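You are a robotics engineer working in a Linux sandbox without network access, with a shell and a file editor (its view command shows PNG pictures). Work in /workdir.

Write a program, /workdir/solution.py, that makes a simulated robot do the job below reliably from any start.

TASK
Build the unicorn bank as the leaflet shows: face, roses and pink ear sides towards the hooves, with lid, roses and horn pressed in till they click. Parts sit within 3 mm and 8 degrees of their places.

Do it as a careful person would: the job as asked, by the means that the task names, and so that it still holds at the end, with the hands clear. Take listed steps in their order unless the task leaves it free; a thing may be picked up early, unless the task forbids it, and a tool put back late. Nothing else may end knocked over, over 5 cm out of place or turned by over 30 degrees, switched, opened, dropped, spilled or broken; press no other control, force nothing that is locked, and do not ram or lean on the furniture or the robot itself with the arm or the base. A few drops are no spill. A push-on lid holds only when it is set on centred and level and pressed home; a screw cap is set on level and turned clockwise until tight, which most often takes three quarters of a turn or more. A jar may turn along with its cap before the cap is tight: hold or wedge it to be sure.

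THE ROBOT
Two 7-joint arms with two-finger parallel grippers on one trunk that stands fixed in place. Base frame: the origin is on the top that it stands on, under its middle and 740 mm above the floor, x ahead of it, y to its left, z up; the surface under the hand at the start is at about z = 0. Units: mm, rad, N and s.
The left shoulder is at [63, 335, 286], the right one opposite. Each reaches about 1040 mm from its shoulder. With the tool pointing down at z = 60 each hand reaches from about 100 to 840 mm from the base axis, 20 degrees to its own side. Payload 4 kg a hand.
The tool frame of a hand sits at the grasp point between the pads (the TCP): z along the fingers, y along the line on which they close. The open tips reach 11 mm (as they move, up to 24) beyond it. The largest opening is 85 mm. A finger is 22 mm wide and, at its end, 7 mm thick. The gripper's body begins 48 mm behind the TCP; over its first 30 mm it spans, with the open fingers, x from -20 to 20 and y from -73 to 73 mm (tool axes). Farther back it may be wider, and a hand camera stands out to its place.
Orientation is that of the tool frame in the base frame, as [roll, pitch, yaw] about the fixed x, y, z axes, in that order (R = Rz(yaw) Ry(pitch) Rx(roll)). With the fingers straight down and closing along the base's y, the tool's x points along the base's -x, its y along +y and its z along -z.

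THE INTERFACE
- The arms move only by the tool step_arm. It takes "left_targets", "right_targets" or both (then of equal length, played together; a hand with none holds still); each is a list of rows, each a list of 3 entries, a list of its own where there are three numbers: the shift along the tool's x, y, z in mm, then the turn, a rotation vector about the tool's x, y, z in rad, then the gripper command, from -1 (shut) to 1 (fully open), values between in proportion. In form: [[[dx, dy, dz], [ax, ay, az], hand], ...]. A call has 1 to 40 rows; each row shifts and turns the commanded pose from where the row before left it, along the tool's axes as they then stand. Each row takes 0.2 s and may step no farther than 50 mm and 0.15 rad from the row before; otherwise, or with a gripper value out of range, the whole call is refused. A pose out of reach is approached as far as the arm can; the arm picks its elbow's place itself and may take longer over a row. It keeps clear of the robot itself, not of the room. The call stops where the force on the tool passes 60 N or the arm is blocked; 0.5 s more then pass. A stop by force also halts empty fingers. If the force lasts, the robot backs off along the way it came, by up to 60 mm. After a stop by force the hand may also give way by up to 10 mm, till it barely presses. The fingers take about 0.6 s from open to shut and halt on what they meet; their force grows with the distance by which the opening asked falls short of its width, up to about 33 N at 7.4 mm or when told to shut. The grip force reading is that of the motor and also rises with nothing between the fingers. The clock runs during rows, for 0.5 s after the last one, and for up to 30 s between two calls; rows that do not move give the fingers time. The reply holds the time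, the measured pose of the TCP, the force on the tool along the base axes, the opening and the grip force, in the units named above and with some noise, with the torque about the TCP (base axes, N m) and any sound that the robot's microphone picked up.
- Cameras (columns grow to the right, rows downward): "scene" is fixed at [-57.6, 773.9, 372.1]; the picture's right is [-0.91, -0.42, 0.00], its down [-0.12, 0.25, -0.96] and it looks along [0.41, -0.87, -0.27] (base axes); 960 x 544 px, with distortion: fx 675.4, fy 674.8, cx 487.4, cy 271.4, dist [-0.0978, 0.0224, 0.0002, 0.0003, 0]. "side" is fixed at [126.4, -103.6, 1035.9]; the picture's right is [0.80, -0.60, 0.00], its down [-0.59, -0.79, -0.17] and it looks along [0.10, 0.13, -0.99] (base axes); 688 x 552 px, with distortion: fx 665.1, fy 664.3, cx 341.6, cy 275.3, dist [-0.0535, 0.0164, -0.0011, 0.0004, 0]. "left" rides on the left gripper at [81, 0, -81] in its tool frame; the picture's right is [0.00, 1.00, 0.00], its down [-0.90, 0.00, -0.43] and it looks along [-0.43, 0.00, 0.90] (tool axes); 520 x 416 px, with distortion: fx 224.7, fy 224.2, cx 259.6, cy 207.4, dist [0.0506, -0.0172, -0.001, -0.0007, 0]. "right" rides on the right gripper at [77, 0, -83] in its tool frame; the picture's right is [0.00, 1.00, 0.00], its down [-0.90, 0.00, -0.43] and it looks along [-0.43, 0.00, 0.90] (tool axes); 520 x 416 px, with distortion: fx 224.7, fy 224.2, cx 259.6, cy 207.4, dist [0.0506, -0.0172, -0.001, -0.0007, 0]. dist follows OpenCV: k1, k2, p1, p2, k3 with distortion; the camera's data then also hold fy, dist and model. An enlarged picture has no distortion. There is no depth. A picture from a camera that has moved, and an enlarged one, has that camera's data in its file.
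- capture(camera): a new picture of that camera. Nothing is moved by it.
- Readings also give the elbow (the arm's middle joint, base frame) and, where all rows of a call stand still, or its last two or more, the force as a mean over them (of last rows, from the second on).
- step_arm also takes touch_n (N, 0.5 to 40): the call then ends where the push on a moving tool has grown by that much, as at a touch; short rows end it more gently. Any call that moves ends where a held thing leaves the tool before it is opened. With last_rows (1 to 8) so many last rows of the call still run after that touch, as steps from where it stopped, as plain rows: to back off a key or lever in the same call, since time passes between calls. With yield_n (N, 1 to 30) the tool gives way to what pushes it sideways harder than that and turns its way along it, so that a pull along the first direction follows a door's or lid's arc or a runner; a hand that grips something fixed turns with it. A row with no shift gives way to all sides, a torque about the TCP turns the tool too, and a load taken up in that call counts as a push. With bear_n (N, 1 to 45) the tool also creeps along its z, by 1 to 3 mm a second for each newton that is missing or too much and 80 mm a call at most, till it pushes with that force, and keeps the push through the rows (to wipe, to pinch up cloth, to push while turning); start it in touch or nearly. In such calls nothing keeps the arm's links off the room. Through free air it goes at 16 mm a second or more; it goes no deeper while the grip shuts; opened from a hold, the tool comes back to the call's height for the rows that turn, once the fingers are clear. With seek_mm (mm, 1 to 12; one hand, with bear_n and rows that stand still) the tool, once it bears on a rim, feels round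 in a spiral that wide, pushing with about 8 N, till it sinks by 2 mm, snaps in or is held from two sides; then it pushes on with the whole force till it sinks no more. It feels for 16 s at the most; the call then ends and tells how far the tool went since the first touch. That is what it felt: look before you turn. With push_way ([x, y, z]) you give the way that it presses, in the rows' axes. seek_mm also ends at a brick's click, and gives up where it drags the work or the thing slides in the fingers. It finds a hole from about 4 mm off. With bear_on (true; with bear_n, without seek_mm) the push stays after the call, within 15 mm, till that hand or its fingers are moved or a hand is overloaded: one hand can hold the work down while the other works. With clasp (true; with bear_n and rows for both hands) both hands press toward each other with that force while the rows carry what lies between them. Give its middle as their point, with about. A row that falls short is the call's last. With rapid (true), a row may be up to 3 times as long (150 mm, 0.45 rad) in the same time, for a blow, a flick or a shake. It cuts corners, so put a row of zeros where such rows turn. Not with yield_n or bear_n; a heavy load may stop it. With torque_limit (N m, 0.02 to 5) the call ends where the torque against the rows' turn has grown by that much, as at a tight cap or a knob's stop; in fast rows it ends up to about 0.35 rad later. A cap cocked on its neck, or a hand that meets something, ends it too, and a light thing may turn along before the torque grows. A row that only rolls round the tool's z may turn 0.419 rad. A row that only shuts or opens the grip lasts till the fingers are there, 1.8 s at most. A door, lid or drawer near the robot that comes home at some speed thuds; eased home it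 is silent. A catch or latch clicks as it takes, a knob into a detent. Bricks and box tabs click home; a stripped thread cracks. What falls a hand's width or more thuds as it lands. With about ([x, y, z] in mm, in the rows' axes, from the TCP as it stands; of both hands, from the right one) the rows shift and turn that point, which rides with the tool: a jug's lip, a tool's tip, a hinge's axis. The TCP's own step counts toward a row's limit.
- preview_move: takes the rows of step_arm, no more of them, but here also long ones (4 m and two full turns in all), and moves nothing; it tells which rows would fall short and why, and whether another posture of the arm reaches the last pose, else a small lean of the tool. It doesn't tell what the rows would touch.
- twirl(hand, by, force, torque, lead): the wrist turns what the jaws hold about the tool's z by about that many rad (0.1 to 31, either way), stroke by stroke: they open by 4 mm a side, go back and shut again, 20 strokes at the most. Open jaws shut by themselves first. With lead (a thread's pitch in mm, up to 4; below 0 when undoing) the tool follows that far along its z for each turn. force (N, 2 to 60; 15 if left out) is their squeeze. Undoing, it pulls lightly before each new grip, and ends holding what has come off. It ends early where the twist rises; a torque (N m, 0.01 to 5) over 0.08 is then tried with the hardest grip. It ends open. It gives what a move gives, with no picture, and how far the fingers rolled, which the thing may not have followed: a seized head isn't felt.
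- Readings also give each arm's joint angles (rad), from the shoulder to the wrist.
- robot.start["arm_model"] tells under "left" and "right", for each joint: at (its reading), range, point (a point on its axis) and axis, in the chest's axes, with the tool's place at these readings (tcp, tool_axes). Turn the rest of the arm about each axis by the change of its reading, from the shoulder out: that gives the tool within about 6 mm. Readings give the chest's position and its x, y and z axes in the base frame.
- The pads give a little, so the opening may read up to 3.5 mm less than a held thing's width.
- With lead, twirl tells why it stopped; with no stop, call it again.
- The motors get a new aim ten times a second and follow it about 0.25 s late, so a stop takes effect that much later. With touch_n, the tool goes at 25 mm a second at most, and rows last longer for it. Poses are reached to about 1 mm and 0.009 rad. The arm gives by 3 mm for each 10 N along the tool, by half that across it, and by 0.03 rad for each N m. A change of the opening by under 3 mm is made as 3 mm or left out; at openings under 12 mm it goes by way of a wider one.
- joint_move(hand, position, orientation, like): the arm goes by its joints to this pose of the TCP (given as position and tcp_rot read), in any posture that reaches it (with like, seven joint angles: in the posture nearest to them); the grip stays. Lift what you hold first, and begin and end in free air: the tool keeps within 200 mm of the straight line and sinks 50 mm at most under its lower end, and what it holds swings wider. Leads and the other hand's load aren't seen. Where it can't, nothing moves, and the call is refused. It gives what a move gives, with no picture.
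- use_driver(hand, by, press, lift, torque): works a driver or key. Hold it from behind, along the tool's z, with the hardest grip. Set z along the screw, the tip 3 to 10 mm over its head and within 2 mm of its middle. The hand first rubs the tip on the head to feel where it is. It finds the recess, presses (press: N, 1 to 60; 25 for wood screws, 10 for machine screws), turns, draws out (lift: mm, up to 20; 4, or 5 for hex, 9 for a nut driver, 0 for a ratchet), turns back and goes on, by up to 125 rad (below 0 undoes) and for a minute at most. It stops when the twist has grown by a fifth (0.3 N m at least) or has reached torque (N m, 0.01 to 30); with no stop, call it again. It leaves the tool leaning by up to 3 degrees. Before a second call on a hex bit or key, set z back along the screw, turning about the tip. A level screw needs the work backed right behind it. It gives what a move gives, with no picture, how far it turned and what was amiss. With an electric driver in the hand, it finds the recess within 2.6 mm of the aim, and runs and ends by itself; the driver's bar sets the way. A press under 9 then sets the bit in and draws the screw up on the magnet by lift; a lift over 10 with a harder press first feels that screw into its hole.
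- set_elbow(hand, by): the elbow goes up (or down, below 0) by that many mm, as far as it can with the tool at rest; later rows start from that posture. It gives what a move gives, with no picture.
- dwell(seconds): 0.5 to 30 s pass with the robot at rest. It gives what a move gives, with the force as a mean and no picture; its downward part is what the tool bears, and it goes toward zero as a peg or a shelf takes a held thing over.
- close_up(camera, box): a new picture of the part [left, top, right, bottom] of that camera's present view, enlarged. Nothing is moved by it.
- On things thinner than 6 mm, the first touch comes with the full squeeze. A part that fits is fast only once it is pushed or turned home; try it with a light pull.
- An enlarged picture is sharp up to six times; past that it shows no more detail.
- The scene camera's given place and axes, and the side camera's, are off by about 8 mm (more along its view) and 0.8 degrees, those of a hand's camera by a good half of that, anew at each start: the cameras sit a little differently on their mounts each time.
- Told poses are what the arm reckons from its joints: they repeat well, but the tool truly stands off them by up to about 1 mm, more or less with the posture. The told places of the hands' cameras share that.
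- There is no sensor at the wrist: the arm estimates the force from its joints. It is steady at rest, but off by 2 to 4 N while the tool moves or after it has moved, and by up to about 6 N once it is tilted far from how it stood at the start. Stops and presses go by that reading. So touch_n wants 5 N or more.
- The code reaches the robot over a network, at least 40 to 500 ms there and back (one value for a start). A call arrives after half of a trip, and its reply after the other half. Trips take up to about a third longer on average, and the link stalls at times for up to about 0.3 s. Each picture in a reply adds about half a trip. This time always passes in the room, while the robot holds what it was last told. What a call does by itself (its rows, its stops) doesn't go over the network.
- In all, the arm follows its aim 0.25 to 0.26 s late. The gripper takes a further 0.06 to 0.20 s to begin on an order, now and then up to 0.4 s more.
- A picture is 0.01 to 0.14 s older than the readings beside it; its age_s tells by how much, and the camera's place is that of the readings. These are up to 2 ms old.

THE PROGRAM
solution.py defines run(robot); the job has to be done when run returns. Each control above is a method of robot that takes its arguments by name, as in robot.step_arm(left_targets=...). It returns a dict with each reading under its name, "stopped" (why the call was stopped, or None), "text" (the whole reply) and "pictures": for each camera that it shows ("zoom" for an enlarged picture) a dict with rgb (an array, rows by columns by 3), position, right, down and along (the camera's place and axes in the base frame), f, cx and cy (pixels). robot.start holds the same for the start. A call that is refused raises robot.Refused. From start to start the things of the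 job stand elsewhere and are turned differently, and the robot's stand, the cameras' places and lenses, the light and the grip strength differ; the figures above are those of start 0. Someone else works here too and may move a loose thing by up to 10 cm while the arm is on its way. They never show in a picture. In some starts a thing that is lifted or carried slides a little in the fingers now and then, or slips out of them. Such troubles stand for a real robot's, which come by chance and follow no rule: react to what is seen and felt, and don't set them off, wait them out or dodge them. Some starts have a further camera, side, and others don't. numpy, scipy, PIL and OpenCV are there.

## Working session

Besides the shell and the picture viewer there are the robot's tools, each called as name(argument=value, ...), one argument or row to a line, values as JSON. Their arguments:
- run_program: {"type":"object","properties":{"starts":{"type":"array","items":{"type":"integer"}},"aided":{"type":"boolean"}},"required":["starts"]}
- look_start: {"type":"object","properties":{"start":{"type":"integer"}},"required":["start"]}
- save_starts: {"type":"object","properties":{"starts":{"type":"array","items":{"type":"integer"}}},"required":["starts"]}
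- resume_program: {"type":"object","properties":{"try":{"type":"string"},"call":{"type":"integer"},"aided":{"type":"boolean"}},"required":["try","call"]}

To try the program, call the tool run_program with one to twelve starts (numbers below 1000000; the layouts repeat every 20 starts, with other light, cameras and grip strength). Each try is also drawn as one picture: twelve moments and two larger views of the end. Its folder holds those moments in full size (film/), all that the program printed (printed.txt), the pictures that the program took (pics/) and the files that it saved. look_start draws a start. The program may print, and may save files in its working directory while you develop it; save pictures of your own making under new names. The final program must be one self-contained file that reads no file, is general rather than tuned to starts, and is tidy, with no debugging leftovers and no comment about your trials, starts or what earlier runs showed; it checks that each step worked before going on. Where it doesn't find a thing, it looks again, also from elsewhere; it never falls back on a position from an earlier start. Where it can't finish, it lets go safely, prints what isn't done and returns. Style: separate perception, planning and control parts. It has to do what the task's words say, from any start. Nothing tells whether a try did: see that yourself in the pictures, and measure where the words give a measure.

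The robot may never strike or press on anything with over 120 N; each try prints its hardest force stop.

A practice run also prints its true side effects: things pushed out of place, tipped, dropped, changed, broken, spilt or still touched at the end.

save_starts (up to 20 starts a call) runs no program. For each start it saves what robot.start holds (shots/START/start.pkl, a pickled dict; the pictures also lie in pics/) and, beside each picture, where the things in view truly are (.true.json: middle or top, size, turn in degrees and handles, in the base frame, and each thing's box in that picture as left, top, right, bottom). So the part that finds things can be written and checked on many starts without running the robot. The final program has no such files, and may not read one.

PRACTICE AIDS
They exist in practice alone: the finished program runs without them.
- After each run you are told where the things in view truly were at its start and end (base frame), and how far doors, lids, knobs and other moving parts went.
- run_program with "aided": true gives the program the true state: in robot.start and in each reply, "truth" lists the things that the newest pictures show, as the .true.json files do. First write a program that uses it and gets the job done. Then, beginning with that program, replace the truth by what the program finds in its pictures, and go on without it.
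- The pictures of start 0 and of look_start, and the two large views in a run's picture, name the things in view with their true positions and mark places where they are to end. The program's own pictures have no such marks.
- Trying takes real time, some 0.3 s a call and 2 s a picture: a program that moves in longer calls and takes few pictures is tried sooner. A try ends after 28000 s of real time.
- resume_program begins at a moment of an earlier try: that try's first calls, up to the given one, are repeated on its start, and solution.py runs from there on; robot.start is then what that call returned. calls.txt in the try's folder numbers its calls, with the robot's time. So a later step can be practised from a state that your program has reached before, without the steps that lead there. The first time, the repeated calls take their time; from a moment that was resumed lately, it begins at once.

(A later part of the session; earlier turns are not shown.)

```bash
cd /workdir; wc -l src/*.py dev/h1.py; cat src/a_geometry.py src/f_grasps.py
```

```text
   248 src/a_geometry.py
   266 src/b_vision.py
   484 src/c_finders.py
   261 src/d_arm.py
   145 src/e_routes.py
   209 src/f_grasps.py
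   182 src/g_control.py
   502 src/h_job.py
    88 dev/h1.py
  2385 total
"""Builds the unicorn bank: sleeve, lid, three roses, two ears and the horn.

The file has five parts: geometry and the parts' dimensions, perception (pictures to
poses), planning (poses to grasps and routes), control (routes to robot calls) and the
job itself.  Lengths are in mm, angles in rad, poses are 4 x 4 matrices in the base frame.
"""
import contextlib
import copy
import heapq
import itertools
from collections import namedtuple

import cv2
import numpy as np
from numpy.linalg import inv as inverse
from scipy.linalg import block_diag
from scipy.optimize import least_squares
from scipy.spatial.transform import Rotation

# ======================================================================================
# Geometry
# ======================================================================================

X, Y, Z = np.eye(3)
DOWN = np.diag([-1.0, 1.0, -1.0])       # fingers down, camera towards the robot
DEG = np.pi / 180


class Trouble(Exception):
    """A step did not work out; the message tells what was seen or felt."""


class Lost(Trouble):
    """A thing is not where it was last seen."""


class OutOfReach(Trouble):
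    """A hand can't do what was asked of it."""


def norm(v):
    return np.linalg.norm(v, axis=-1)


def unit(v):
    v = np.asarray(v, float)
    return v / np.maximum(norm(v), 1e-12)[..., None]


def wrap(angle):
    return (angle + np.pi) % (2 * np.pi) - np.pi


def turn(vector):
    """The rotation matrix of a rotation vector."""
    return cv2.Rodrigues(np.array(vector, float))[0]


def turn_vector(rotation):
    return Rotation.from_matrix(rotation).as_rotvec()


def swing(a, b):
    """The rotation vector of the least turn that takes direction a to direction b."""
    axis = np.cross(a, b)
    angle = np.arctan2(norm(axis), np.dot(a, b))
    if norm(axis) < 1e-9:
        axis = np.cross(a, X if abs(a[0]) < 0.9 else Y)
    return unit(axis) * angle


def angle_between(a, b):
    return np.arccos(np.clip(np.sum(unit(a) * unit(b), axis=-1), -1, 1))


def heading(angle):
    return np.array([np.cos(angle), np.sin(angle), 0.0])


def frame(rotation=None, place=(0, 0, 0)):
    pose = np.eye(4)
    if rotation is not None:
        pose[:3, :3] = rotation
    pose[:3, 3] = place
    return pose


def level_frame(place, yaw):
    return frame(turn(Z * yaw), place)


def axis_frame(place, axis):
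    """A pose whose z runs along the given axis."""
    return frame(turn(swing(Z, unit(axis))), place)


def yaw_of(pose):
    return np.arctan2(pose[1, 0] - pose[0, 1], pose[0, 0] + pose[1, 1])


def apply(pose, points):
    return np.asarray(points, float) @ pose[:3, :3].T + pose[:3, 3]


def shifted(pose, shift):
    return frame(pose[:3, :3], pose[:3, 3] + shift)


def nudged(pose, change):
    """The pose shifted by change[:3] and turned about its own origin by change[3:]."""
    return frame(turn(change[3:]) @ pose[:3, :3], pose[:3, 3] + change[:3])


def raised(poses, height):
    poses = np.array(poses)
    poses[..., 2, 3] += height
    return poses


def levelled(pose):
    return level_frame(pose[:3, 3], yaw_of(pose))


def spun_like(pose, model):
    """The pose turned about its own z so that it comes nearest to another."""
    return pose @ level_frame((0, 0, 0), yaw_of(inverse(pose) @ model))


def difference(a, b):
    """The change that nudges pose a into pose b."""
    return np.r_[b[:3, 3] - a[:3, 3], turn_vector(b[:3, :3] @ a[:3, :3].T)]


def distance(a, b):
    return norm(a[:3, 3] - b[:3, 3])


def circle(radius, centre=(0, 0, 0), count=36):
    angles = np.linspace(0, 2 * np.pi, count, endpoint=False)
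    return np.c_[np.cos(angles), np.sin(angles), np.zeros(count)] * radius + centre


def rectangle(centre, width, depth):
    corners = np.array([[-1, -1, 0], [1, -1, 0], [1, 1, 0], [-1, 1, 0]])
    return corners * [width / 2, depth / 2, 0] + centre


def grid(*axes):
    return np.array(list(itertools.product(*axes)), float)


# ======================================================================================
# Dimensions.  Every part's z points up when it is built in, and its -y to the hooves.
# ======================================================================================

# Cup: origin in the middle of its foot.
CUP_HEIGHT, CUP_OUTER, CUP_FOOT, FOOT_HEIGHT = 90.0, 45.4, 53.9, 4.0
HOOVES, HOOF_RADIUS, HOOF_HEIGHT = np.array([[-25, -57.5, 0], [25, -57.5, 0]]), 12.5, 9.0

# Sleeve: origin in the middle of its upper rim.
SLEEVE_HEIGHT, SLEEVE_OUTER, SLEEVE_INNER = 85.0, 48.9, 46.4
SLEEVE_SEAT = 89.0                      # height of its rim on the cup
CHEEK_ANGLE, CHEEK_DEPTH = 35 * DEG, 57.0

# Lid: origin in the middle of its upper face.
LID_RADIUS, LID_DEPTH, LID_SEAT = 49.0, 13.4, 94.2
HOLE_RADIUS, SLOT_SIZE, COIN_SLOT_SIZE = 2.85, (11.5, 4.5), (28.0, 3.5)
COIN_SLOT = np.array([0, 36.5, 0])
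MANE_FOOT, MANE_SIZE = np.array([0, 21.5, 0]), np.array([8.0, 23.0, 24.6])

# Where the leaflet puts each part on the lid, in the leaflet's order.
ROSE_HOLES = {"blue": (-25.5, -22.5, 0), "pink": (0, -34, 0), "yellow": (25.5, -22.5, 0)}
EAR_SLOTS = {"left ear": (-29.1, 9, 0), "right ear": (29.1, 9, 0)}
HORN_HOLE = {"horn": (0, -4, 0)}
SEATS = {name: np.array(place, float)
         for name, place in {**ROSE_HOLES, **EAR_SLOTS, **HORN_HOLE}.items()}


def kind_of(name):
    return "rose" if name in ROSE_HOLES else "ear" if name in EAR_SLOTS else name


def is_turned(name):
    return kind_of(name) in ("rose", "horn")


# For each kind of part: the height of its middle, and the radius of a ball round it.
EXTENTS = {"cup": (45, 95), "sleeve": (-35, 75), "lid": (0, 62), "rose": (3, 24), "ear": (14, 34),
           "horn": (22, 44)}


def middle_of(name, pose):
    return apply(pose, EXTENTS[kind_of(name)][0] * Z)


# Roses and horn: origin where the peg meets the body.  Profiles are (height, radius).
PEG_LENGTH = 11.0
PEG = [(-11, 1.85), (-10, 2.8), (0, 2.8)]
ROSE_DISC = [(0, 9.5), (5.5, 9.5)]
ROSE_PETALS = [(5.5, 6.8), (13.5, 9.5), (16, 5.0)]
HORN_BODY = [(0, 10.5), (12.5, 10.5), (59.5, 0.8)]

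# Ear: origin where the tab meets the body.  Outlines are (half width, height).
EAR_THICKNESS, EAR_TAB = 4.0, (10.8, 12.0)
EAR_OUTLINE = [(10.1, 0), (12.3, 10.7), (10.15, 22.6), (5.0, 33), (0, 39.5)]
EAR_PINK = [(0.633 * width, 4.7 + 0.73 * height) for width, height in EAR_OUTLINE]

# Parts boards: origin in the middle, on the table.  One of them carries the racks.
BOARD_SIZE, BOARD_TOP, RACK_TOP = 200.0, 9.0, 21.0
RACK_HOLES = np.array([(-60, -50, 0), (-15, -50, 0), (30, -50, 0), (60, 40, 0)]) + Z * RACK_TOP
EAR_STANDS = {"left ear": np.array([-55, 40, 21.0]), "right ear": np.array([0, 40, 21.0])}
RACK_BLOCKS = [((118, 28), (-15, -50, 0)), ((28, 28), (60, 40, 0)),
               ((30, 17), (0, 40, 0)), ((30, 17), (-55, 40, 0))]

# Leaflet: origin in the middle of its lower edge, y away from the reader.
LEAFLET_WIDTH, LEAFLET_LENGTH, LEAFLET_SLOPE = 420.0, 297.0, 63 * DEG

# Gripper, in its tool frame.
MAX_OPENING, PAD_WIDTH, PAD_LENGTH, PAD_THICKNESS = 85.0, 22.0, 38.0, 7.0


def fingertip(opening):
    """How far the tips reach beyond the TCP at this opening."""
    return 24.0 - 13.0 * (opening / MAX_OPENING) ** 2


def finger_boxes(opening):
    """The fingers and the palm, as (low corner, high corner) in the tool frame."""
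    tip, gap = fingertip(opening), opening / 2
    one_side = [((-11, gap, tip - PAD_LENGTH), (11, gap + PAD_THICKNESS, tip)),
                ((-7.5, gap + 5, tip - PAD_LENGTH), (7.5, gap + 13, tip - 7)),
                ((-15, gap, tip - 60), (15, gap + 30, tip - PAD_LENGTH))]
    boxes = [np.array(box, float) for box in one_side]
    boxes += [np.sort(box * [1, -1, 1], axis=0) for box in boxes]
    return boxes + [np.array([(-19.0, -66, -100), (19, 66, -48)])]


def solid_of(profile, count=36):
    """Points on the rings of a turned profile."""
    return np.vstack([circle(radius, (0, 0, height), count) for height, radius in profile])


def mirrored(outline, y):
    """The closed loop of a symmetric flat outline, in the plane at that y."""
    half = np.array([(width, y, height) for width, height in outline], float)
    return np.vstack([half, half[-2::-1] * [-1, 1, 1]])


# ======================================================================================
# Planning: viewpoints and grasps
# ======================================================================================

def tilted_tools(yaws, tilts):
    """Tool orientations, by degrees of yaw and of tilt towards the camera's side."""
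    return np.array([turn(Z * yaw * DEG) @ turn(Y * tilt * DEG) @ DOWN
                     for yaw in yaws for tilt in tilts])


def upright_tools(place, yaws=range(0, 360, 15)):
    return np.array([frame(rotation, place) for rotation in tilted_tools(yaws, [0])])


def viewpoints(camera, point, span, solids):
    """Tool poses from which the camera has the point that far off, clear of the fingers.

    With them come the directions from the point to the camera, and costs for blocked sight
    and for low fingers.
    """
    mark = camera.mount[:3, 3] + span * unit(Z - 0.2 * X)
    tools = np.array([frame(rotation, point - rotation @ mark)
                      for rotation in tilted_tools(range(0, 360, 20), range(-45, 46, 15))])
    lines = unit((tools @ camera.mount)[:, :3, 3] - point)
    sight = as_spheres(point + lines[:, None] * np.arange(22, 130, 8)[:, None])
    blocked = np.clip(1 - gaps(sight, solids).min(1) / 12, 0, 1)
    return tools, lines, 4 * blocked + (np.maximum(0, 110 - tools[:, 2, 3]) / 40) ** 2


def crowding(directions, others, least):
    """By how much each direction comes nearer to some others than that angle."""
    return sum(np.maximum(0, least - angle_between(directions, other)) for other in others)


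def peeks(camera, hover, points, blockers):
    """Poses beside and above a hovering tool, with costs for what they hide of some points."""
    shifts = grid(range(-120, 121, 40), range(-120, 121, 40), (0, 50, 100))
    tools, costs = np.array([shifted(hover, shift) for shift in shifts]), norm(shifts) / 100
    for index, tool in enumerate(tools):
        eye = (tool @ camera.mount)[:3, 3]
        local = apply(inverse(tool @ camera.mount), points)
        seen = np.all(np.abs(local[:, :2]) < local[:, 2:] * [0.95, 0.75], axis=1)
        for pose, boxes in blockers:
            seen &= ~hidden(eye, points, tool @ pose, boxes)
        steepness = angle_between(eye - points.mean(0), Z)
        costs[index] += 8 * (1 - seen.mean()) + 6 * max(0, steepness - 50 * DEG)
    return tools, costs


Handling = namedtuple("Handling", "wide tight loose widths squeeze entry depths")
Handling.__doc__ = """How a kind of part is handled.

The openings asked for going round it, holding it and letting it go; the range of openings
at which it is held; the share of its width that the fingers leave it; the height above its
seat at which it enters the bank, and the depths at which it may be let go, the best first.
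"""
HANDLING = {
    "sleeve": Handling(30, 0, 22, (1.0, 7), None, 86.0, (67,)),
    "lid": Handling(24, 4, 22, (4.3, 9), 0.6, CUP_HEIGHT + LID_DEPTH - LID_SEAT, (6,)),
    "rose": Handling(30, 14, 26, (15, 25), 0.93, PEG_LENGTH, (7, 5.5, 4)),
    "ear": Handling(18, 0, 14, (1.0, 7), None, EAR_TAB[1], (10, 7)),
    "horn": Handling(30, 0, 24, (6, 23), 0.91, PEG_LENGTH, (7, 5.5, 4)),
}
HOVER = 55.0                            # hands come straight down from so high


def pinch(point, pointing, closing, depth, width, offset=0.0):
    """The tool pose at which the pads hold a point, so far from their tips and middles."""
    across = np.cross(closing, pointing)
    return frame(np.column_stack([across, closing, pointing]),
                 point + pointing * (depth - fingertip(width)) - across * offset)


def sleeve_grasps():
    """Pinches on the wall, by preference upright and with a cheek towards the camera."""
    for angle, side, tilt in grid(np.arange(0, 360, 15) * DEG, (-1, 1), (-20 * DEG, 0, 20 * DEG)):
        closing = side * heading(angle)
        grasp = pinch(47.0 * heading(angle), turn(closing * tilt) @ -Z, closing, 13.0, 4.0)
        camera = apply(grasp, 80 * X) * [1, 1, 0]
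        yield grasp, 2 * abs(tilt) + 1.5 * (angle_between(camera, -Y) > 60 * DEG)


def lid_grasps():
    """Pinches on the mane's sides, by preference upright and with the holes in sight."""
    for side, tilt in grid((-1, 1), np.arange(-60, 61, 15) * DEG):
        pointing = turn(X * tilt) @ -Z
        depth = (12.0 - 0.5 * PAD_WIDTH * abs(np.sin(tilt))) / np.cos(tilt)
        grasp = pinch(MANE_FOOT + 15.5 * Z, pointing, side * X, depth, MANE_SIZE[0])
        yield grasp, 1.5 * tilt ** 2 + 0.4 * (grasp[1, 0] > 0)


def ear_grasps():
    """Pinches on the faces, by preference leaning so that the camera sees the tab."""
    for side, tilt in grid((-1, 1), np.arange(-15, 46, 15) * DEG):
        grasp = pinch(19 * Z, turn(Y * -side * tilt) @ -Z, side * Y, 10.0, EAR_THICKNESS)
        yield grasp, 3 * abs(tilt - 30 * DEG)


def peg_grasps(kind, slants, sides=(1,)):
    """Pinches across a turned body, slanting in from its top; side 1 has the camera at the peg.

    The best ones have the body's axis deep between the pads, and low down on the body.
    """
    levels = np.arange(0.0, 32 if kind == "horn" else 15)
    for slant, side, height, reach in grid(slants, sides, levels[1:-1:2], np.arange(-4, 7, 1.5)):
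        pointing = turn(Y * -slant * DEG) @ -Z
        grasp = pinch(height * Z + reach * X, pointing, side * Y, 0, 19.0)
        axis = apply(inverse(grasp), levels[:, None] * Z)
        inside = np.minimum(PAD_WIDTH / 2 - np.abs(axis[:, 0]), fingertip(19.0) - axis[:, 2])
        firm = levels[inside > 2.5]
        if len(firm) >= 4:
            yield grasp, 0.1 * max(0, firm[0] - 3) + 0.3 * max(0, 6.5 - inside.max())


def spins(name, step):
    """The turns about its own z that leave a part the same."""
    angles = np.arange(0, 360 if is_turned(name) else 1, step) * DEG
    return np.array([level_frame((0, 0, 0), angle) for angle in angles])


def seatings(room, name, step):
    """The poses at which a part may be let go in the bank, and costs for the shallow ones."""
    handling, poses = HANDLING[kind_of(name)], room.seat(name) @ spins(name, step)
    return (np.vstack([raised(poses, handling.entry - depth) for depth in handling.depths]),
            np.repeat(0.3 * (handling.depths[0] - np.array(handling.depths)), len(poses)))


def lift_at_bank(name):
    return HOVER + HANDLING[kind_of(name)].depths[0]


def reachable(arm, solids, name, pose, choices):
    """Grasps (n, spins, 4, 4) from a list of (grasp, cost), and their costs where the part is."""
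    shapes, costs = map(np.array, zip(*choices))
    spun = spins(name, 12)
    if is_turned(name):
        spun = level_frame((0, 0, 0), np.arctan2(-pose[2, 1], -pose[2, 0])) @ spun
    grasps = spun @ shapes[:, None]
    tools = pose @ grasps
    costs = np.where(tools[..., 2, 2] < -0.4, costs[:, None] + 4 * tools[..., 2, 1] ** 2, np.inf)
    fit = np.isfinite(costs)
    if fit.any():
        costs[fit] += site_costs(arm, tools[fit], HANDLING[kind_of(name)].wide, solids, HOVER)
    return grasps, costs


def flattened(grasps, costs):
    fit = np.isfinite(costs)
    return grasps[fit], costs[fit]


def building_grasps(arm, room, solids, name):
    """The grasps with which an arm can take a part and also set it in, and their costs."""
    choices = {"sleeve": sleeve_grasps(), "lid": lid_grasps(), "ear": ear_grasps(),
               "rose": peg_grasps("rose", (45, 60, 72)),
               "horn": peg_grasps("horn", (40, 50, 60, 70))}[kind_of(name)]
    grasps, costs = reachable(arm, solids, name, room.poses[name], choices)
    fit = np.isfinite(costs.min(1))
    if fit.any():
        poses, depth_costs = seatings(room, name, 20)
        tools = (poses @ grasps[fit, :1]).reshape(-1, 4, 4)
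        at_bank = site_costs(arm, tools, HANDLING[kind_of(name)].loose, solids, lift_at_bank(name))
        costs[fit] += (at_bank.reshape(fit.sum(), -1) + depth_costs).min(1)[:, None]
    return flattened(grasps, costs)


def lying_pose(name):
    """A rose or the horn as it lies on the table, a little above it, with its x pointing down."""
    tilt, height = (102, 13.9) if name == "horn" else (86, 10.7)
    return frame(turn(Y * tilt * DEG), (-EXTENTS[kind_of(name)][0], 0, height))


def shifting_grasps(arm, room, solids, name):
    """The grasps with which an arm can take a rose or the horn to lay it down afresh."""
    shapes, costs = map(np.array, zip(*peg_grasps(kind_of(name), range(60, 136, 15), (1, -1))))
    costs += hand_costs(lying_pose(name) @ shapes, 26, [TABLE], HOVER) + (shapes[:, 2, 0] > 0)
    return flattened(*reachable(arm, solids, name, room.poses[name], zip(shapes, costs)))


def resting_poses(arm, room, solids, name, grip):
    """Poses on bare table from which an arm can build in a rose or the horn, and their costs."""
    places = grid(range(170, 451, 35), range(-420, 421, 35), (0,))
    free = gaps(as_spheres(places + 10 * Z), room.things([name]), 70)
    way = norm(places - room.poses[name][:3, 3])
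    places, costs = places[free > 30], (6 - free * 6 / 70 + way / 150)[free > 30]
    best = costs.argsort()[:40]
    poses = np.array([level_frame(place, yaw * DEG) @ lying_pose(name)
                      for place in places[best] for yaw in range(0, 360, 30)])
    usual = pinch(9 * Z, turn(Y * -60 * DEG) @ -Z, Y, 3, 19.0)
    costs = costs[best].repeat(12) + site_costs(arm, poses @ usual, 30, solids, HOVER)
    pointing = inverse(grip)[:3, 2]
    poses = poses @ level_frame((0, 0, 0), -np.arctan2(pointing[1], pointing[0]))
    lowest = apply(poses[0] @ inverse(grip), finger_points(26)[:, :3])[:, 2].min()
    return raised(poses, max(0, 1 - lowest)), costs


def pressing_tools(room, name):
    """Upright poses at which shut fingertips are just above the spot where a part is pressed."""
    spot = {"lid": (0, -8, 0), "rose": (0, 0, 16), "horn": (0, 0, 59.5)}[kind_of(name)]
    tools = upright_tools(apply(room.poses[name], spot) + Z * (fingertip(0) + 4))
    return tools @ frame(place=Y * PAD_THICKNESS / 2 * (name == "horn"))


def pecks(tool):
    """Level shifts at which to try a seat, mainly in the pads' plane, where parts slide."""
    closing = unit(tool[:3, 1] * [1, 1, 0])
    steps = [(0, 0), (1, 0), (-1, 0), (2, 0), (-2, 0), (0.5, 1), (-0.5, -1), (-0.5, 1), (0.5, -1),
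             (3, 0), (-3, 0), (1.5, 1), (-1.5, -1), (-1.5, 1), (1.5, -1), (4, 0), (-4, 0)]
    return 1.3 * np.array(steps) @ [np.cross(closing, Z), closing]
```

```bash
cd /workdir; cat src/g_control.py
```

```text
# ======================================================================================
# Control
# ======================================================================================

class Rig:
    """The robot: its newest readings and its two hands."""

    def __init__(self, robot):
        self.robot = robot
        self.readings = dict(robot.start)
        self.hands = [Hand(self, side) for side in ("left", "right")]
        self.clicks = 0                 # how many snaps the microphone has picked up

    def call(self, control, **arguments):
        reply = getattr(self.robot, control)(**arguments)
        self.readings.update(reply)
        self.clicks += any(sound in str(reply.get("heard")) for sound in ("snap", "click"))
        return reply


class Hand:
    """One arm with its gripper and its camera."""

    def __init__(self, rig, side):
        self.rig, self.side = rig, side
        start = rig.readings
        chest = frame(np.transpose(start["chest axes"]), start["chest position"])
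        self.arm = Arm(start["arm_model"][side], chest)
        self.camera = Camera(start["pictures"][side], self.pose)
        self.aim = self.pose            # the commanded pose, from which rows count
        self.asked = self.opening       # the commanded opening
        self.hover = None               # the height from which the hand has come down
        self.held = None                # the name of the part in the fingers
        self.grip = None                # that part's pose in the tool's frame

    def reading(self, name):
        return np.array(self.rig.readings[f"{self.side}_{name}"], float)

    @property
    def pose(self):
        return frame(Rotation.from_euler("xyz", self.reading("tcp_rot")).as_matrix(),
                     self.reading("position"))

    @property
    def opening(self):
        return float(self.reading("grip_width"))

    @property
    def force(self):
        return self.reading("wrist_force")

    @property
    def posture(self):
        return self.reading("joint angles")

    @property
    def other(self):
        return next(hand for hand in self.rig.hands if hand is not self)

    def play(self, steps, **options):
        """Run rows of (shift, turn) at the commanded opening."""
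        command = float(np.clip(2 * self.asked / MAX_OPENING - 1, -1, 1))
        rows = [[list(map(float, shift)), list(map(float, spin)), command] for shift, spin in steps]
        return self.rig.call("step_arm", **{f"{self.side}_targets": rows}, **options)

    def move(self, goal, pace=30.0, **options):
        """Go straight to a pose by so many mm a row; tells whether nothing stopped the hand."""
        way = difference(self.aim, goal)
        count = int(min(40, max(norm(way[:3]) / pace, norm(way[3:]) / 0.1) + 1))
        spin = self.aim[:3, :3].T @ way[3:] / count
        steps = [((self.aim[:3, :3] @ turn(spin * row)).T @ way[:3] / count, spin)
                 for row in range(count)]
        reply = self.play(steps, **options)
        self.aim = self.pose if reply["stopped"] else goal
        if "out of reach" in reply["text"]:
            self.swing_to(self.posture, self.pose)
            raise OutOfReach(f"the {self.side} arm came to the end of its reach")
        return not reply["stopped"]

    def shift(self, way, pace=30.0, **options):
        return self.move(shifted(self.aim, way), pace, **options)

    def rest(self, rows=3, **options):
        return self.play([((0, 0, 0), (0, 0, 0))] * rows, **options)

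    def set_opening(self, opening):
        if opening != self.asked:
            self.asked = opening
            self.rest(1)

    def swing_to(self, posture, pose=None):
        """Move by the joints; a move that is refused is tried in halves."""
        pose = self.arm.place(posture)[0] if pose is None else pose
        try:
            reply = self.rig.call(
                "joint_move", hand=self.side, position=pose[:3, 3].tolist(), like=posture.tolist(),
                orientation=Rotation.from_matrix(pose[:3, :3]).as_euler("xyz").tolist())
        except self.rig.robot.Refused:
            if stride(self.posture, posture) < 0.3:
                raise
            self.swing_to((self.posture + posture) / 2)
            return self.swing_to(posture, pose)
        self.aim = self.pose if reply["stopped"] else pose
        if reply["stopped"]:
            raise Trouble(f"the {self.side} arm stopped on its way: {reply['stopped']}")

    def follow(self, route, goal):
        """Go through a chain of postures, the last of which is at the goal."""
        for posture in route[:-1]:
            self.swing_to(posture)
        self.swing_to(route[-1], goal)

    def picture(self, box, of=None):
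        """An enlarged picture; what the hand holds blocks it, unless it is a picture of that."""
        reply = self.rig.call("close_up", camera=self.side, box=box)
        blockers = [(hand.pose @ pose, boxes) for hand in self.rig.hands
                    for pose, boxes in hand.blockers(of)]
        return View(reply["pictures"]["zoom"], self.camera, self.pose, blockers)

    def load(self):
        """The solids of the held part, in the tool's frame."""
        return [] if self.held is None else placed(self.grip, SHAPES[kind_of(self.held)])

    def blockers(self, of=None):
        return [(np.eye(4), finger_boxes(self.opening))] + \
            [boxes_of(solid) for solid in self.load() if of != self.held]

    def look_at(self, point, radius, of=None):
        """A picture of a ball round that point."""
        axes = (self.pose @ self.camera.mount)[:3, :3]
        return self.picture(self.camera.box(self.pose, circle(radius, count=8) @ axes.T + point), of)

    def obstacles(self, room, without=()):
        return room.solids((self.held, *without)) + arm_solids(self.other.arm, self.other.posture)

    def router(self, room):
        load = [] if self.held is None else surface_points(self.load())
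        return Router(self.arm, self.obstacles(room), self.opening, load)

    def travel(self, room, tools, costs=0.0, lift=0.0, opening=None, among=()):
        """Go to the height above the best of some tool poses, and return that pose.

        The fingers may come down among the named things.
        """
        router, self.hover = self.router(room), None
        for _ in range(3):
            start = self.posture
            for tool, route in routes_to(router, start, tools, costs, opening or self.opening,
                                         lift, self.obstacles(room, among)):
                try:
                    self.follow(route, raised(tool, lift))
                    self.hover = self.aim[2, 3]
                    return tool
                except self.rig.robot.Refused:
                    if stride(start, self.posture) > 0.05:
                        break
            else:
                break
        raise OutOfReach(f"no clear way for the {self.side} hand")

    def line_up(self, goal, height):
        """Come down to a height above a pose, and take out what the joints leave off."""
        goal, offset = raised(goal, height), np.zeros(6)
        for _ in range(3):
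            if not (self.move(raised(nudged(goal, offset), 10), 10, touch_n=12)
                    and self.shift(-10 * Z, 2.5, touch_n=8)):
                raise Trouble(f"the {self.side} hand met something on its way down")
            error = difference(self.pose, goal)
            if norm(error[:2]) < 0.3 and norm(error[3:]) < 0.006:
                break
            offset += error * 0.9

    def leave(self):
        """Go straight back up to where the hand came down from, slowly at first."""
        for most, pace in ((12, 3), (100, 15), (100, 15)):
            if self.hover is not None and self.hover - self.aim[2, 3] > 3:
                self.shift(min(most, self.hover - self.aim[2, 3]) * Z, pace)
        self.hover = None

    def grips(self, name):
        least, most = HANDLING[kind_of(name)].widths
        return least < self.opening < most
```

```bash
cd /workdir; head -c 29000 src/h_job.py
```

```text
# ======================================================================================
# The job: keeping track of the things
# ======================================================================================

SMALL_PARTS = ["pink", "blue", "yellow", *EAR_SLOTS, "horn"]
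PARTS = ["sleeve", "lid", *SMALL_PARTS]

# Where the hands survey the table from: (side, x, y, yaw in degrees).  Three stations
# cover it; the others look behind things.
STATIONS = [("right", 310, -250, 0), ("left", 310, 80, 0), ("left", 310, 300, 0),
            ("right", 360, -60, 60), ("right", 380, -380, -40), ("left", 360, 200, -70),
            ("left", 240, -20, 180), ("right", 240, -250, 180), ("left", 330, 480, 30)]
STATION_HEIGHT, PARKING = 380, {"left": (250, 560, 400), "right": (300, -440, 400)}


class Scout:
    """Takes the hand cameras to the things, and keeps the room up to date."""

    def __init__(self, rig, room):
        self.rig, self.room = rig, room
        self.parked = set()
        self.fallen = set()             # the ears that have left their stands

    def park(self, hand):
        if hand not in self.parked:
            hand.travel(self.room, upright_tools(PARKING[hand.side], range(0, 360, 30)))
            self.parked.add(hand)

    def engage(self, hand):
        """Make room for this hand."""
        self.park(hand.other)
        self.parked.discard(hand)

    def loose(self):
        held = [hand.held for hand in self.rig.hands]
        return [name for name in PARTS if name not in self.room.built + held]

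    def past_things(self, view, name):
        """The view with all but the boards and the named part taken to block it."""
        unseen = [name, "board", "rack", *(hand.held for hand in self.rig.hands)]
        return view.past(map(boxes_of, self.room.things(unseen)), 2 if view.camera.calibrated else 8)

    # ---- the whole table ----

    def survey(self, wanted):
        """Look over the table until the cup, the boards and the wanted parts are found."""
        views = []
        for count, (side, x, y, yaw) in enumerate(STATIONS, 1):
            hand = self.rig.hands[side == "right"]
            turned = np.arange(-30, 31, 10)
            try:
                self.engage(hand)
                hand.travel(self.room, upright_tools((x, y, STATION_HEIGHT), yaw + turned),
                            np.abs(turned) / 30)
            except OutOfReach:
                continue
            width, height = hand.camera.size
            views += [hand.picture([int(left * width), 0, int((left + 0.6) * width),
                                    int(0.6 * height)]) for left in (0, 0.4)]
            missing = {"cup", "rack", "leaflet", *wanted} - self.read(views) if count >= 3 else ["table"]
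            if not missing:
                return
        raise Trouble(f"not found on the table: {', '.join(sorted(missing))}")

    def read(self, views):
        """Take into the room what some views of the table show, and return the names."""
        room, loose = self.room, self.loose()
        found = {**find_boards(views), "leaflet": find_leaflet(views)}
        found = {name: pose for name, pose in found.items() if pose is not None}
        model = sleeved_outline if "sleeve" in room.built else foot_outline
        cup = best_fit(find_cup(view, model) for view in views)
        if cup.support > 0.4:
            room.move_bank("cup", raised(cup.pose, -cup.pose[2, 3]))
            found["cup"] = room.poses["cup"]
        fits = {}
        if "sleeve" in loose:
            fits["sleeve"] = best_fit(find_sleeve(view, found.get("cup")) for view in views)
        if "lid" in loose:
            fits["lid"] = best_fit(find_lid(view, frame(place=20 * Z)) for view in views)
        found.update({name: fit.pose for name, fit in fits.items() if fit.support > 0.4})
        if "rack" in found:
            found.update({name: found["rack"] @ frame(place=place)
                          for name, place in EAR_STANDS.items()
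                          if name in loose and name not in self.fallen})
        for name in set(loose) - set(found):
            room.poses.pop(name, None)
        room.poses.update(found)
        for name in ("horn", *ROSE_HOLES):
            pose = self.spot(views, name) if name in loose else None
            if pose is not None:
                room.poses[name] = found[name] = pose
        return set(found)

    def spot(self, views, name):
        """A rough pose for a rose or the horn where most views have a patch of it, or None."""
        sights = [(view, blob) for view in views
                  for blob in peg_blobs(self.past_things(view, name), name, 0)]
        if not sights:
            return None
        places = np.array([blob.place for _, blob in sights])
        votes = (norm(places[:, None] - places) < 25).sum(1)
        ranges = [norm(view.eye - blob.place) for view, blob in sights]
        view, blob = sights[np.argmax(votes - np.array(ranges) / 1000)]
        axis = long_axis(view, blob)[1] if name == "horn" else Z
        return axis_frame(blob.place - EXTENTS[kind_of(name)][0] * axis, axis)

    # ---- one thing at a time ----

    def look(self, hand, name, span, rate, margin=0):
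        """A picture of a thing from the side that rate(tools, directions) finds cheapest."""
        point = middle_of(name, self.room.poses[name])
        others = self.room.built if name in self.room.built else [name]
        tools, lines, costs = viewpoints(hand.camera, point, span, self.room.solids(others))
        hand.travel(self.room, tools, costs + rate(tools, lines))
        return hand.look_at(point, EXTENTS[kind_of(name)][1] + margin)

    def accept(self, name, fit, least):
        if fit.support < least:
            raise Lost(f"the {title(name)} is not where it was seen")
        if name in self.room.built:
            self.room.move_bank(name, fit.pose)
        else:
            self.room.poses[name] = fit.pose

    def calibrate(self, hand):
        """Find how a hand's camera sits on its mount, by looking at the lid from all round."""
        if hand.camera.calibrated:
            return
        sightings = []

        def rate(tools, lines):
            used = [view.tool for view, _ in sightings]
            return (8 * np.maximum(0, angle_between(lines, Z) - 35 * DEG)
                    + 3 * crowding(tools[:, :3, 2], [tool[:3, 2] for tool in used], 45 * DEG)
                    + 2 * crowding(tools[:, :3, 1], [tool[:3, 1] for tool in used], 60 * DEG))

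        for span in (210, 165, 210, 165, 190):
            view = self.look(hand, "lid", span, rate, 8)
            fit = find_lid(view, self.room.poses["lid"])
            self.accept("lid", fit, 0.5)
            sightings.append((view, fit.pose))
        lid = calibrate(hand.camera, sightings, LID_SEAT if "lid" in self.room.built else None)
        if lid is None:
            raise Trouble("the pictures of the lid do not agree")
        self.accept("lid", Fit(lid, 1), 0)

    def locate(self, hand, name):
        """Measure a loose part's pose from close by."""
        if name not in self.room.poses:
            raise Lost(f"the {title(name)} has not been seen")
        if name == "sleeve":
            self.locate_sleeve(hand)
        elif name == "lid":
            view = self.look(hand, name, 180, lambda _, lines: 3 * angle_between(lines, Z), 10)
            self.accept(name, find_lid(view, self.room.poses[name]), 0.5)
        else:
            self.look_again(hand, name, self.glance(hand, name))

    def locate_sleeve(self, hand):
        """Go round the sleeve until it is clear where its face is."""
        views, lead = [], None

        def rate(_, lines):
            pose, level = self.room.poses["sleeve"], lines * [1, 1, 0]
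            earlier = [(view.eye - pose[:3, 3]) * [1, 1, 0] for view in views]
            side = 3 * angle_between(level, -pose[:3, 1]) + 3 * crowding(level, earlier, 30 * DEG) \
                if lead is not None else 3 * crowding(level, earlier, 110 * DEG)
            return side + 6 * np.abs(angle_between(lines, Z) - 42 * DEG)

        for _ in range(6):
            views.append(self.look(hand, "sleeve", 240, rate, 15))
            guess = self.room.poses["sleeve"]
            fit = best_fit(fit_outline(rim_outline, shifted(guess, shift), views[-1:],
                                       (5, 3, 2, 1, 0.6)) for shift in [np.zeros(3), *circle(5, count=5)])
            self.accept("sleeve", fit, 0.45)
            fit = fit_outline(sleeve_outline, fit.pose, views)
            if len(views) > 1 and distance(fit.pose, guess) > 3:
                raise Trouble("the sleeve has moved")
            self.room.poses["sleeve"], lead = find_face(views, fit.pose)
            if lead and lead > CLEAR_LEAD:
                return
        raise Trouble("the sleeve's face does not show")

    def glance(self, hand, name):
        """Find a small part in one picture from close by, and return that view."""
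        guess = self.room.poses[name]
        if name in EAR_SLOTS:
            front = guess[:3, :3] @ unit([0, -1, 1])
            view = self.look(hand, name, 190, lambda _, lines: 5 * angle_between(lines, front), 8)
            self.accept(name, find_standing_ear(view, guess), 0.5)
        else:
            view = self.look(hand, name, 190, lambda _, lines: 3 * angle_between(lines, Z), 20)
            floor = LID_SEAT * (guess[2, 3] > LID_SEAT - 20)
            patches = peg_blobs(self.past_things(view, name), name, floor)
            self.accept(name, best_fit(fit_peg_part(view, name, blob) for blob in patches), 0.35)
        return view

    def look_again(self, hand, name, first):
        """Refine a small part's pose with a second picture, from another side."""
        pose = self.room.poses[name]
        before = first.eye - pose[:3, 3]

        def rate(_, lines):
            oblique = lines @ pose[:3, 1] if name in EAR_SLOTS else np.abs(lines @ pose[:3, 2])
            return 2 * oblique + 6 * crowding(lines, [before], 50 * DEG)

        views = [first, self.look(hand, name, 170, rate, 4)]
        self.accept(name, best_fit(
            fit_outline(model_of(name), shifted(pose, unit(before) * depth), views)
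            for depth in (0, -2, 2, -4, 4)), 0.4)

    def confirm(self, hand, name):
        """From just above a part, see that it is still there."""
        pose = self.room.poses[name]
        view = hand.look_at(middle_of(name, pose), EXTENTS[kind_of(name)][1])
        fit = fit_outline(model_of(name), pose, [view], (2, 1.2, 0.8, 0.6), SLIDING)
        if fit.support < 0.3 or distance(fit.pose, pose) > 3:
            raise Trouble(f"the {title(name)} has moved")
        self.room.poses[name] = fit.pose

    def measure_grip(self, hand):
        """See how the held part sits in the fingers."""
        name = hand.held
        if not hand.grips(name):
            raise Lost(f"the {title(name)} has left the fingers")
        if name in EAR_SLOTS:           # the pads hide it, and they hold it straight
            return
        kind = kind_of(name)
        view = hand.look_at(middle_of(name, hand.pose @ hand.grip), EXTENTS[kind][1] + 4, name)
        fit = fit_held(view, name, view.tool @ hand.grip, HANDLING[kind].squeeze)
        if fit.support < 0.35:
            raise Trouble(f"the {title(name)} does not show in the fingers")
        hand.grip = inverse(view.tool) @ fit.pose

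    # ---- the bank ----

    def track_bank(self, view):
        """Fit the bank as it stands so far."""
        room = self.room
        if "lid" in room.built:
            name, model, freedom = "lid", lid_model(room.filled()), LEVEL
        else:
            name, freedom = "cup", STANDING
            model = sleeved_outline if "sleeve" in room.built else cup_outline
        guess = room.poses[name]
        fit = fit_outline(model, guess, [view], (3, 2, 1, 0.6, 0.6), freedom)
        if fit.support < 0.7:
            fit = best_fit([fit] + [
                fit_outline(model, shifted(guess, shift), [view], (4, 3, 2, 1, 0.6, 0.6), freedom)
                for shift in circle(5, count=6)])
        self.accept(name, fit, 0.45)

    def peek(self, hand):
        """Track the bank from a hand that hovers above it, looking past what it holds."""
        room, hover = self.room, hand.aim
        name = "lid" if "lid" in room.built else "cup"
        marks = np.vstack([circle(49, count=16), circle(25, count=8)] if name == "lid" else
                          [circle(47, CUP_HEIGHT * Z, 16), *[HOOVES * 1.1 + 9 * Z] * 4])
        tools, costs = peeks(hand.camera, hover, apply(room.poses[name], marks), hand.blockers())
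        costs += hand.router(room).aside_costs(hand.posture, tools)
        if np.isfinite(costs.min()) and not hand.move(tools[costs.argmin()]):
            raise Trouble(f"the {hand.side} hand was stopped above the bank")
        view = hand.look_at(middle_of(name, room.poses[name]), EXTENTS[name][1])
        hand.move(hover)
        self.track_bank(view)

    def view_bank(self, hand, side=0):
        """Track the bank from above the hooves, to one side if asked, and return the view."""
        name = "lid" if "lid" in self.room.built else "cup"
        front = self.room.poses["cup"][:3, :3] @ unit([0.5 * side, -0.65, 1])
        return self.look(hand, name, 200 if name == "lid" else 260,
                         lambda _, lines: 6 * angle_between(lines, front), 8)


def title(name):
    return f"{name} rose" if name in ROSE_HOLES else name


# ======================================================================================
# The job: building
# ======================================================================================

ATTEMPTS = 7
CLICKING = ["lid", *ROSE_HOLES, "horn"]
PRESS_LIMIT = 35.0


class Builder:
    """Fetches each part, sets it in, checks it and presses it home."""

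    def __init__(self, robot):
        self.rig, self.room = Rig(robot), Room()
        self.scout = Scout(self.rig, self.room)
        self.clicked = set()
        self.done = set()

    def build(self):
        self.scout.survey(["sleeve", "lid"])
        for name in ("sleeve", "lid"):
            if not self.persist(name):
                return
        for hand in self.rig.hands:
            self.prepare(hand)
        self.scout.survey([])
        for name in SMALL_PARTS:
            if not self.persist(name) and any(hand.held for hand in self.rig.hands):
                return
        for name in SMALL_PARTS:
            if name not in self.done:
                self.persist(name)

    def prepare(self, hand):
        self.scout.engage(hand)
        self.scout.calibrate(hand)

    def nearer_hand(self, name):
        pose = self.room.poses.get(name, np.eye(4))
        return self.rig.hands[int(pose[1, 3] < -30)]

    def persist(self, name):
        """Work on one part until it is done, recovering from what goes wrong."""
        lost, switched = False, False
        for _ in range(ATTEMPTS):
            try:
                if lost:
                    lost = False
                    self.scout.survey([name] if name in self.scout.loose() else [])
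                nearer = self.nearer_hand(name)
                holder = next((hand for hand in self.rig.hands if hand.held), None)
                self.advance(holder or (nearer.other if switched else nearer), name)
                self.done.add(name)
                return True
            except Trouble as trouble:
                print(f"{title(name)}: {trouble}")
                lost = isinstance(trouble, Lost)
                switched ^= isinstance(trouble, OutOfReach)
                self.withdraw()
        return False

    def advance(self, hand, name):
        """Do what is still to be done for one part."""
        self.prepare(hand)
        if name not in self.room.built:
            if hand.held is None:
                self.fetch(hand, name)
            self.set_in(hand, name)
        self.check(hand, name)
        if name in CLICKING and name not in self.clicked:
            self.press(hand, name)

    def withdraw(self):
        """Take the hands up from the work, and note what they have lost."""
        for hand in self.rig.hands:
            if hand.held and not hand.grips(hand.held):
                self.room.poses.pop(hand.held, None)
                hand.held = None
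            hand.leave()

    # ---- taking ----

    def fetch(self, hand, name):
        """Take a part so that it can be set in; a rose or the horn may be laid afresh first."""
        room = self.room
        for _ in range(3):
            if name in room.poses and name in SMALL_PARTS:
                for other in set(self.scout.loose()) & set(room.poses) - {name}:
                    if distance(room.poses[other], room.poses[name]) < 85:
                        with contextlib.suppress(Trouble):
                            self.scout.glance(hand, other)
            self.scout.locate(hand, name)
            solids = hand.obstacles(room, [name])
            grasps, costs = building_grasps(hand.arm, room, solids, name)
            if len(grasps):
                return self.pick(hand, name, grasps, costs)
            if is_turned(name):
                grasps, costs = shifting_grasps(hand.arm, room, solids, name)
            if not len(grasps):
                break
            self.pick(hand, name, grasps, costs)
            self.lay_down(hand, name)
        raise OutOfReach(f"the {hand.side} hand has no grasp for it")

    def pick(self, hand, name, grasps, costs):
        room, handling = self.room, HANDLING[kind_of(name)]
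        hand.set_opening(handling.wide)
        tool = hand.travel(room, room.poses[name] @ grasps, costs, HOVER, among=[name])
        grasp = inverse(room.poses[name]) @ tool
        self.scout.confirm(hand, name)
        tool = room.poses[name] @ grasp
        hand.line_up(tool, 10)
        if not hand.shift(-10 * Z, 2, touch_n=6) and hand.pose[2, 3] > tool[2, 3] + 1.5:
            raise Trouble("the fingers met something beside it")
        hand.set_opening(handling.tight)
        hand.rest(2)
        if not hand.grips(name):
            width = hand.opening
            hand.set_opening(handling.wide)
            raise Trouble(f"the fingers shut to {width:.1f} mm")
        hand.held, hand.grip = name, inverse(hand.pose) @ room.poses[name]
        self.clicked.discard(name)
        hand.leave()

    # ---- putting ----

    def let_go(self, hand):
        name = hand.held
        self.room.poses[name] = hand.pose @ hand.grip
        hand.set_opening(HANDLING[kind_of(name)].loose)
        hand.held = None
        hand.rest(2)
        hand.leave()

    def lay_down(self, hand, name):
        """Lay the held rose or horn on bare table, the way it is best taken."""
        poses, costs = resting_poses(hand.arm, self.room, hand.obstacles(self.room), name, hand.grip)
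        tool = hand.travel(self.room, poses @ inverse(hand.grip), costs, HOVER,
                           HANDLING[kind_of(name)].loose)
        hand.line_up(tool, 10)
        hand.shift(-10 * Z, 1.5, touch_n=5)
        self.let_go(hand)

    def set_in(self, hand, name):
        """Lower the held part into the bank, and let it go once it is in."""
        room, handling = self.room, HANDLING[kind_of(name)]
        self.scout.measure_grip(hand)
        poses, costs = seatings(room, name, 10)
        tool = hand.travel(room, poses @ inverse(hand.grip), costs, lift_at_bank(name),
                           handling.loose)
        proud = (tool @ hand.grip)[2, 3] - room.seat(name)[2, 3]
        self.scout.peek(hand)
        self.scout.measure_grip(hand)
        seat = raised(room.seat(name), proud)
        if is_turned(name):
            seat = spun_like(seat, hand.pose @ hand.grip)
        tool, clicks = seat @ inverse(hand.grip), self.rig.clicks
        if not any(self.lower(hand, shifted(tool, shift), handling.entry - proud)
                   for shift in pecks(tool)):
            raise Trouble("it does not go in")
        self.let_go(hand)
        room.poses[name] = room.seat(name)
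        room.built.append(name)
        if self.rig.clicks > clicks:
            self.clicked.add(name)

    def lower(self, hand, tool, depth):
        """Feel down to a tool pose at which the part is that deep in; tells whether it entered."""
        hand.line_up(tool, depth + 3)
        goal, opening = raised(hand.aim, -depth - 3), hand.opening
        entered = hand.shift(-(3 + min(depth, 6)) * Z, 0.7, touch_n=5)
        if entered or hand.opening > opening + 0.3:     # a soft part spreads as its fit takes
            hand.move(goal, 3, touch_n=8)
        if not hand.grips(hand.held):
            raise Lost("it has left the fingers")
        return hand.pose[2, 3] - tool[2, 3] < depth - 2

    def check(self, hand, name):
        """See that a part sits where it belongs; if it doesn't, it counts as loose again."""
        room = self.room
        hand.set_opening(MAX_OPENING)
        view = self.scout.view_bank(hand)
        if name != "lid":
            self.scout.track_bank(view)
        pose = seen_in_seat(view, name, room.seat(name))
        if pose is None:
            room.built.remove(name)
            raise Trouble("it does not sit in its place")
        room.poses[name] = levelled(pose)

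    def press(self, hand, name):
        """Press on a part with shut fingertips until it clicks."""
        hand.set_opening(0)
        tool = hand.travel(self.room, pressing_tools(self.room, name), 0, 40)
        hand.line_up(tool, 6)
        hand.rest(3)
        idle, clicks = hand.force[2], self.rig.clicks
        hand.shift(-14 * Z, 1, touch_n=5)
        for _ in range(12):
            hand.rest(2)
            if self.rig.clicks > clicks or hand.force[2] - idle > PRESS_LIMIT:
                break
            hand.shift(-2 * Z, 1)
        hand.leave()
        if self.rig.clicks == clicks:
            raise Trouble("it did not click")
        self.clicked.add(name)

    def finish(self):
        self.withdraw()
        for hand in self.rig.hands:
            with contextlib.suppress(Trouble):
                self.scout.park(hand)
        left = [title(name) for name in PARTS if name not in self.done]
        print(f"Not done: {', '.join(left)}." if left else "The unicorn bank is built.")


def run(robot):
    builder = Builder(robot)
    try:
        builder.build()
    except Trouble as trouble:
        print(trouble)
    builder.finish()
```

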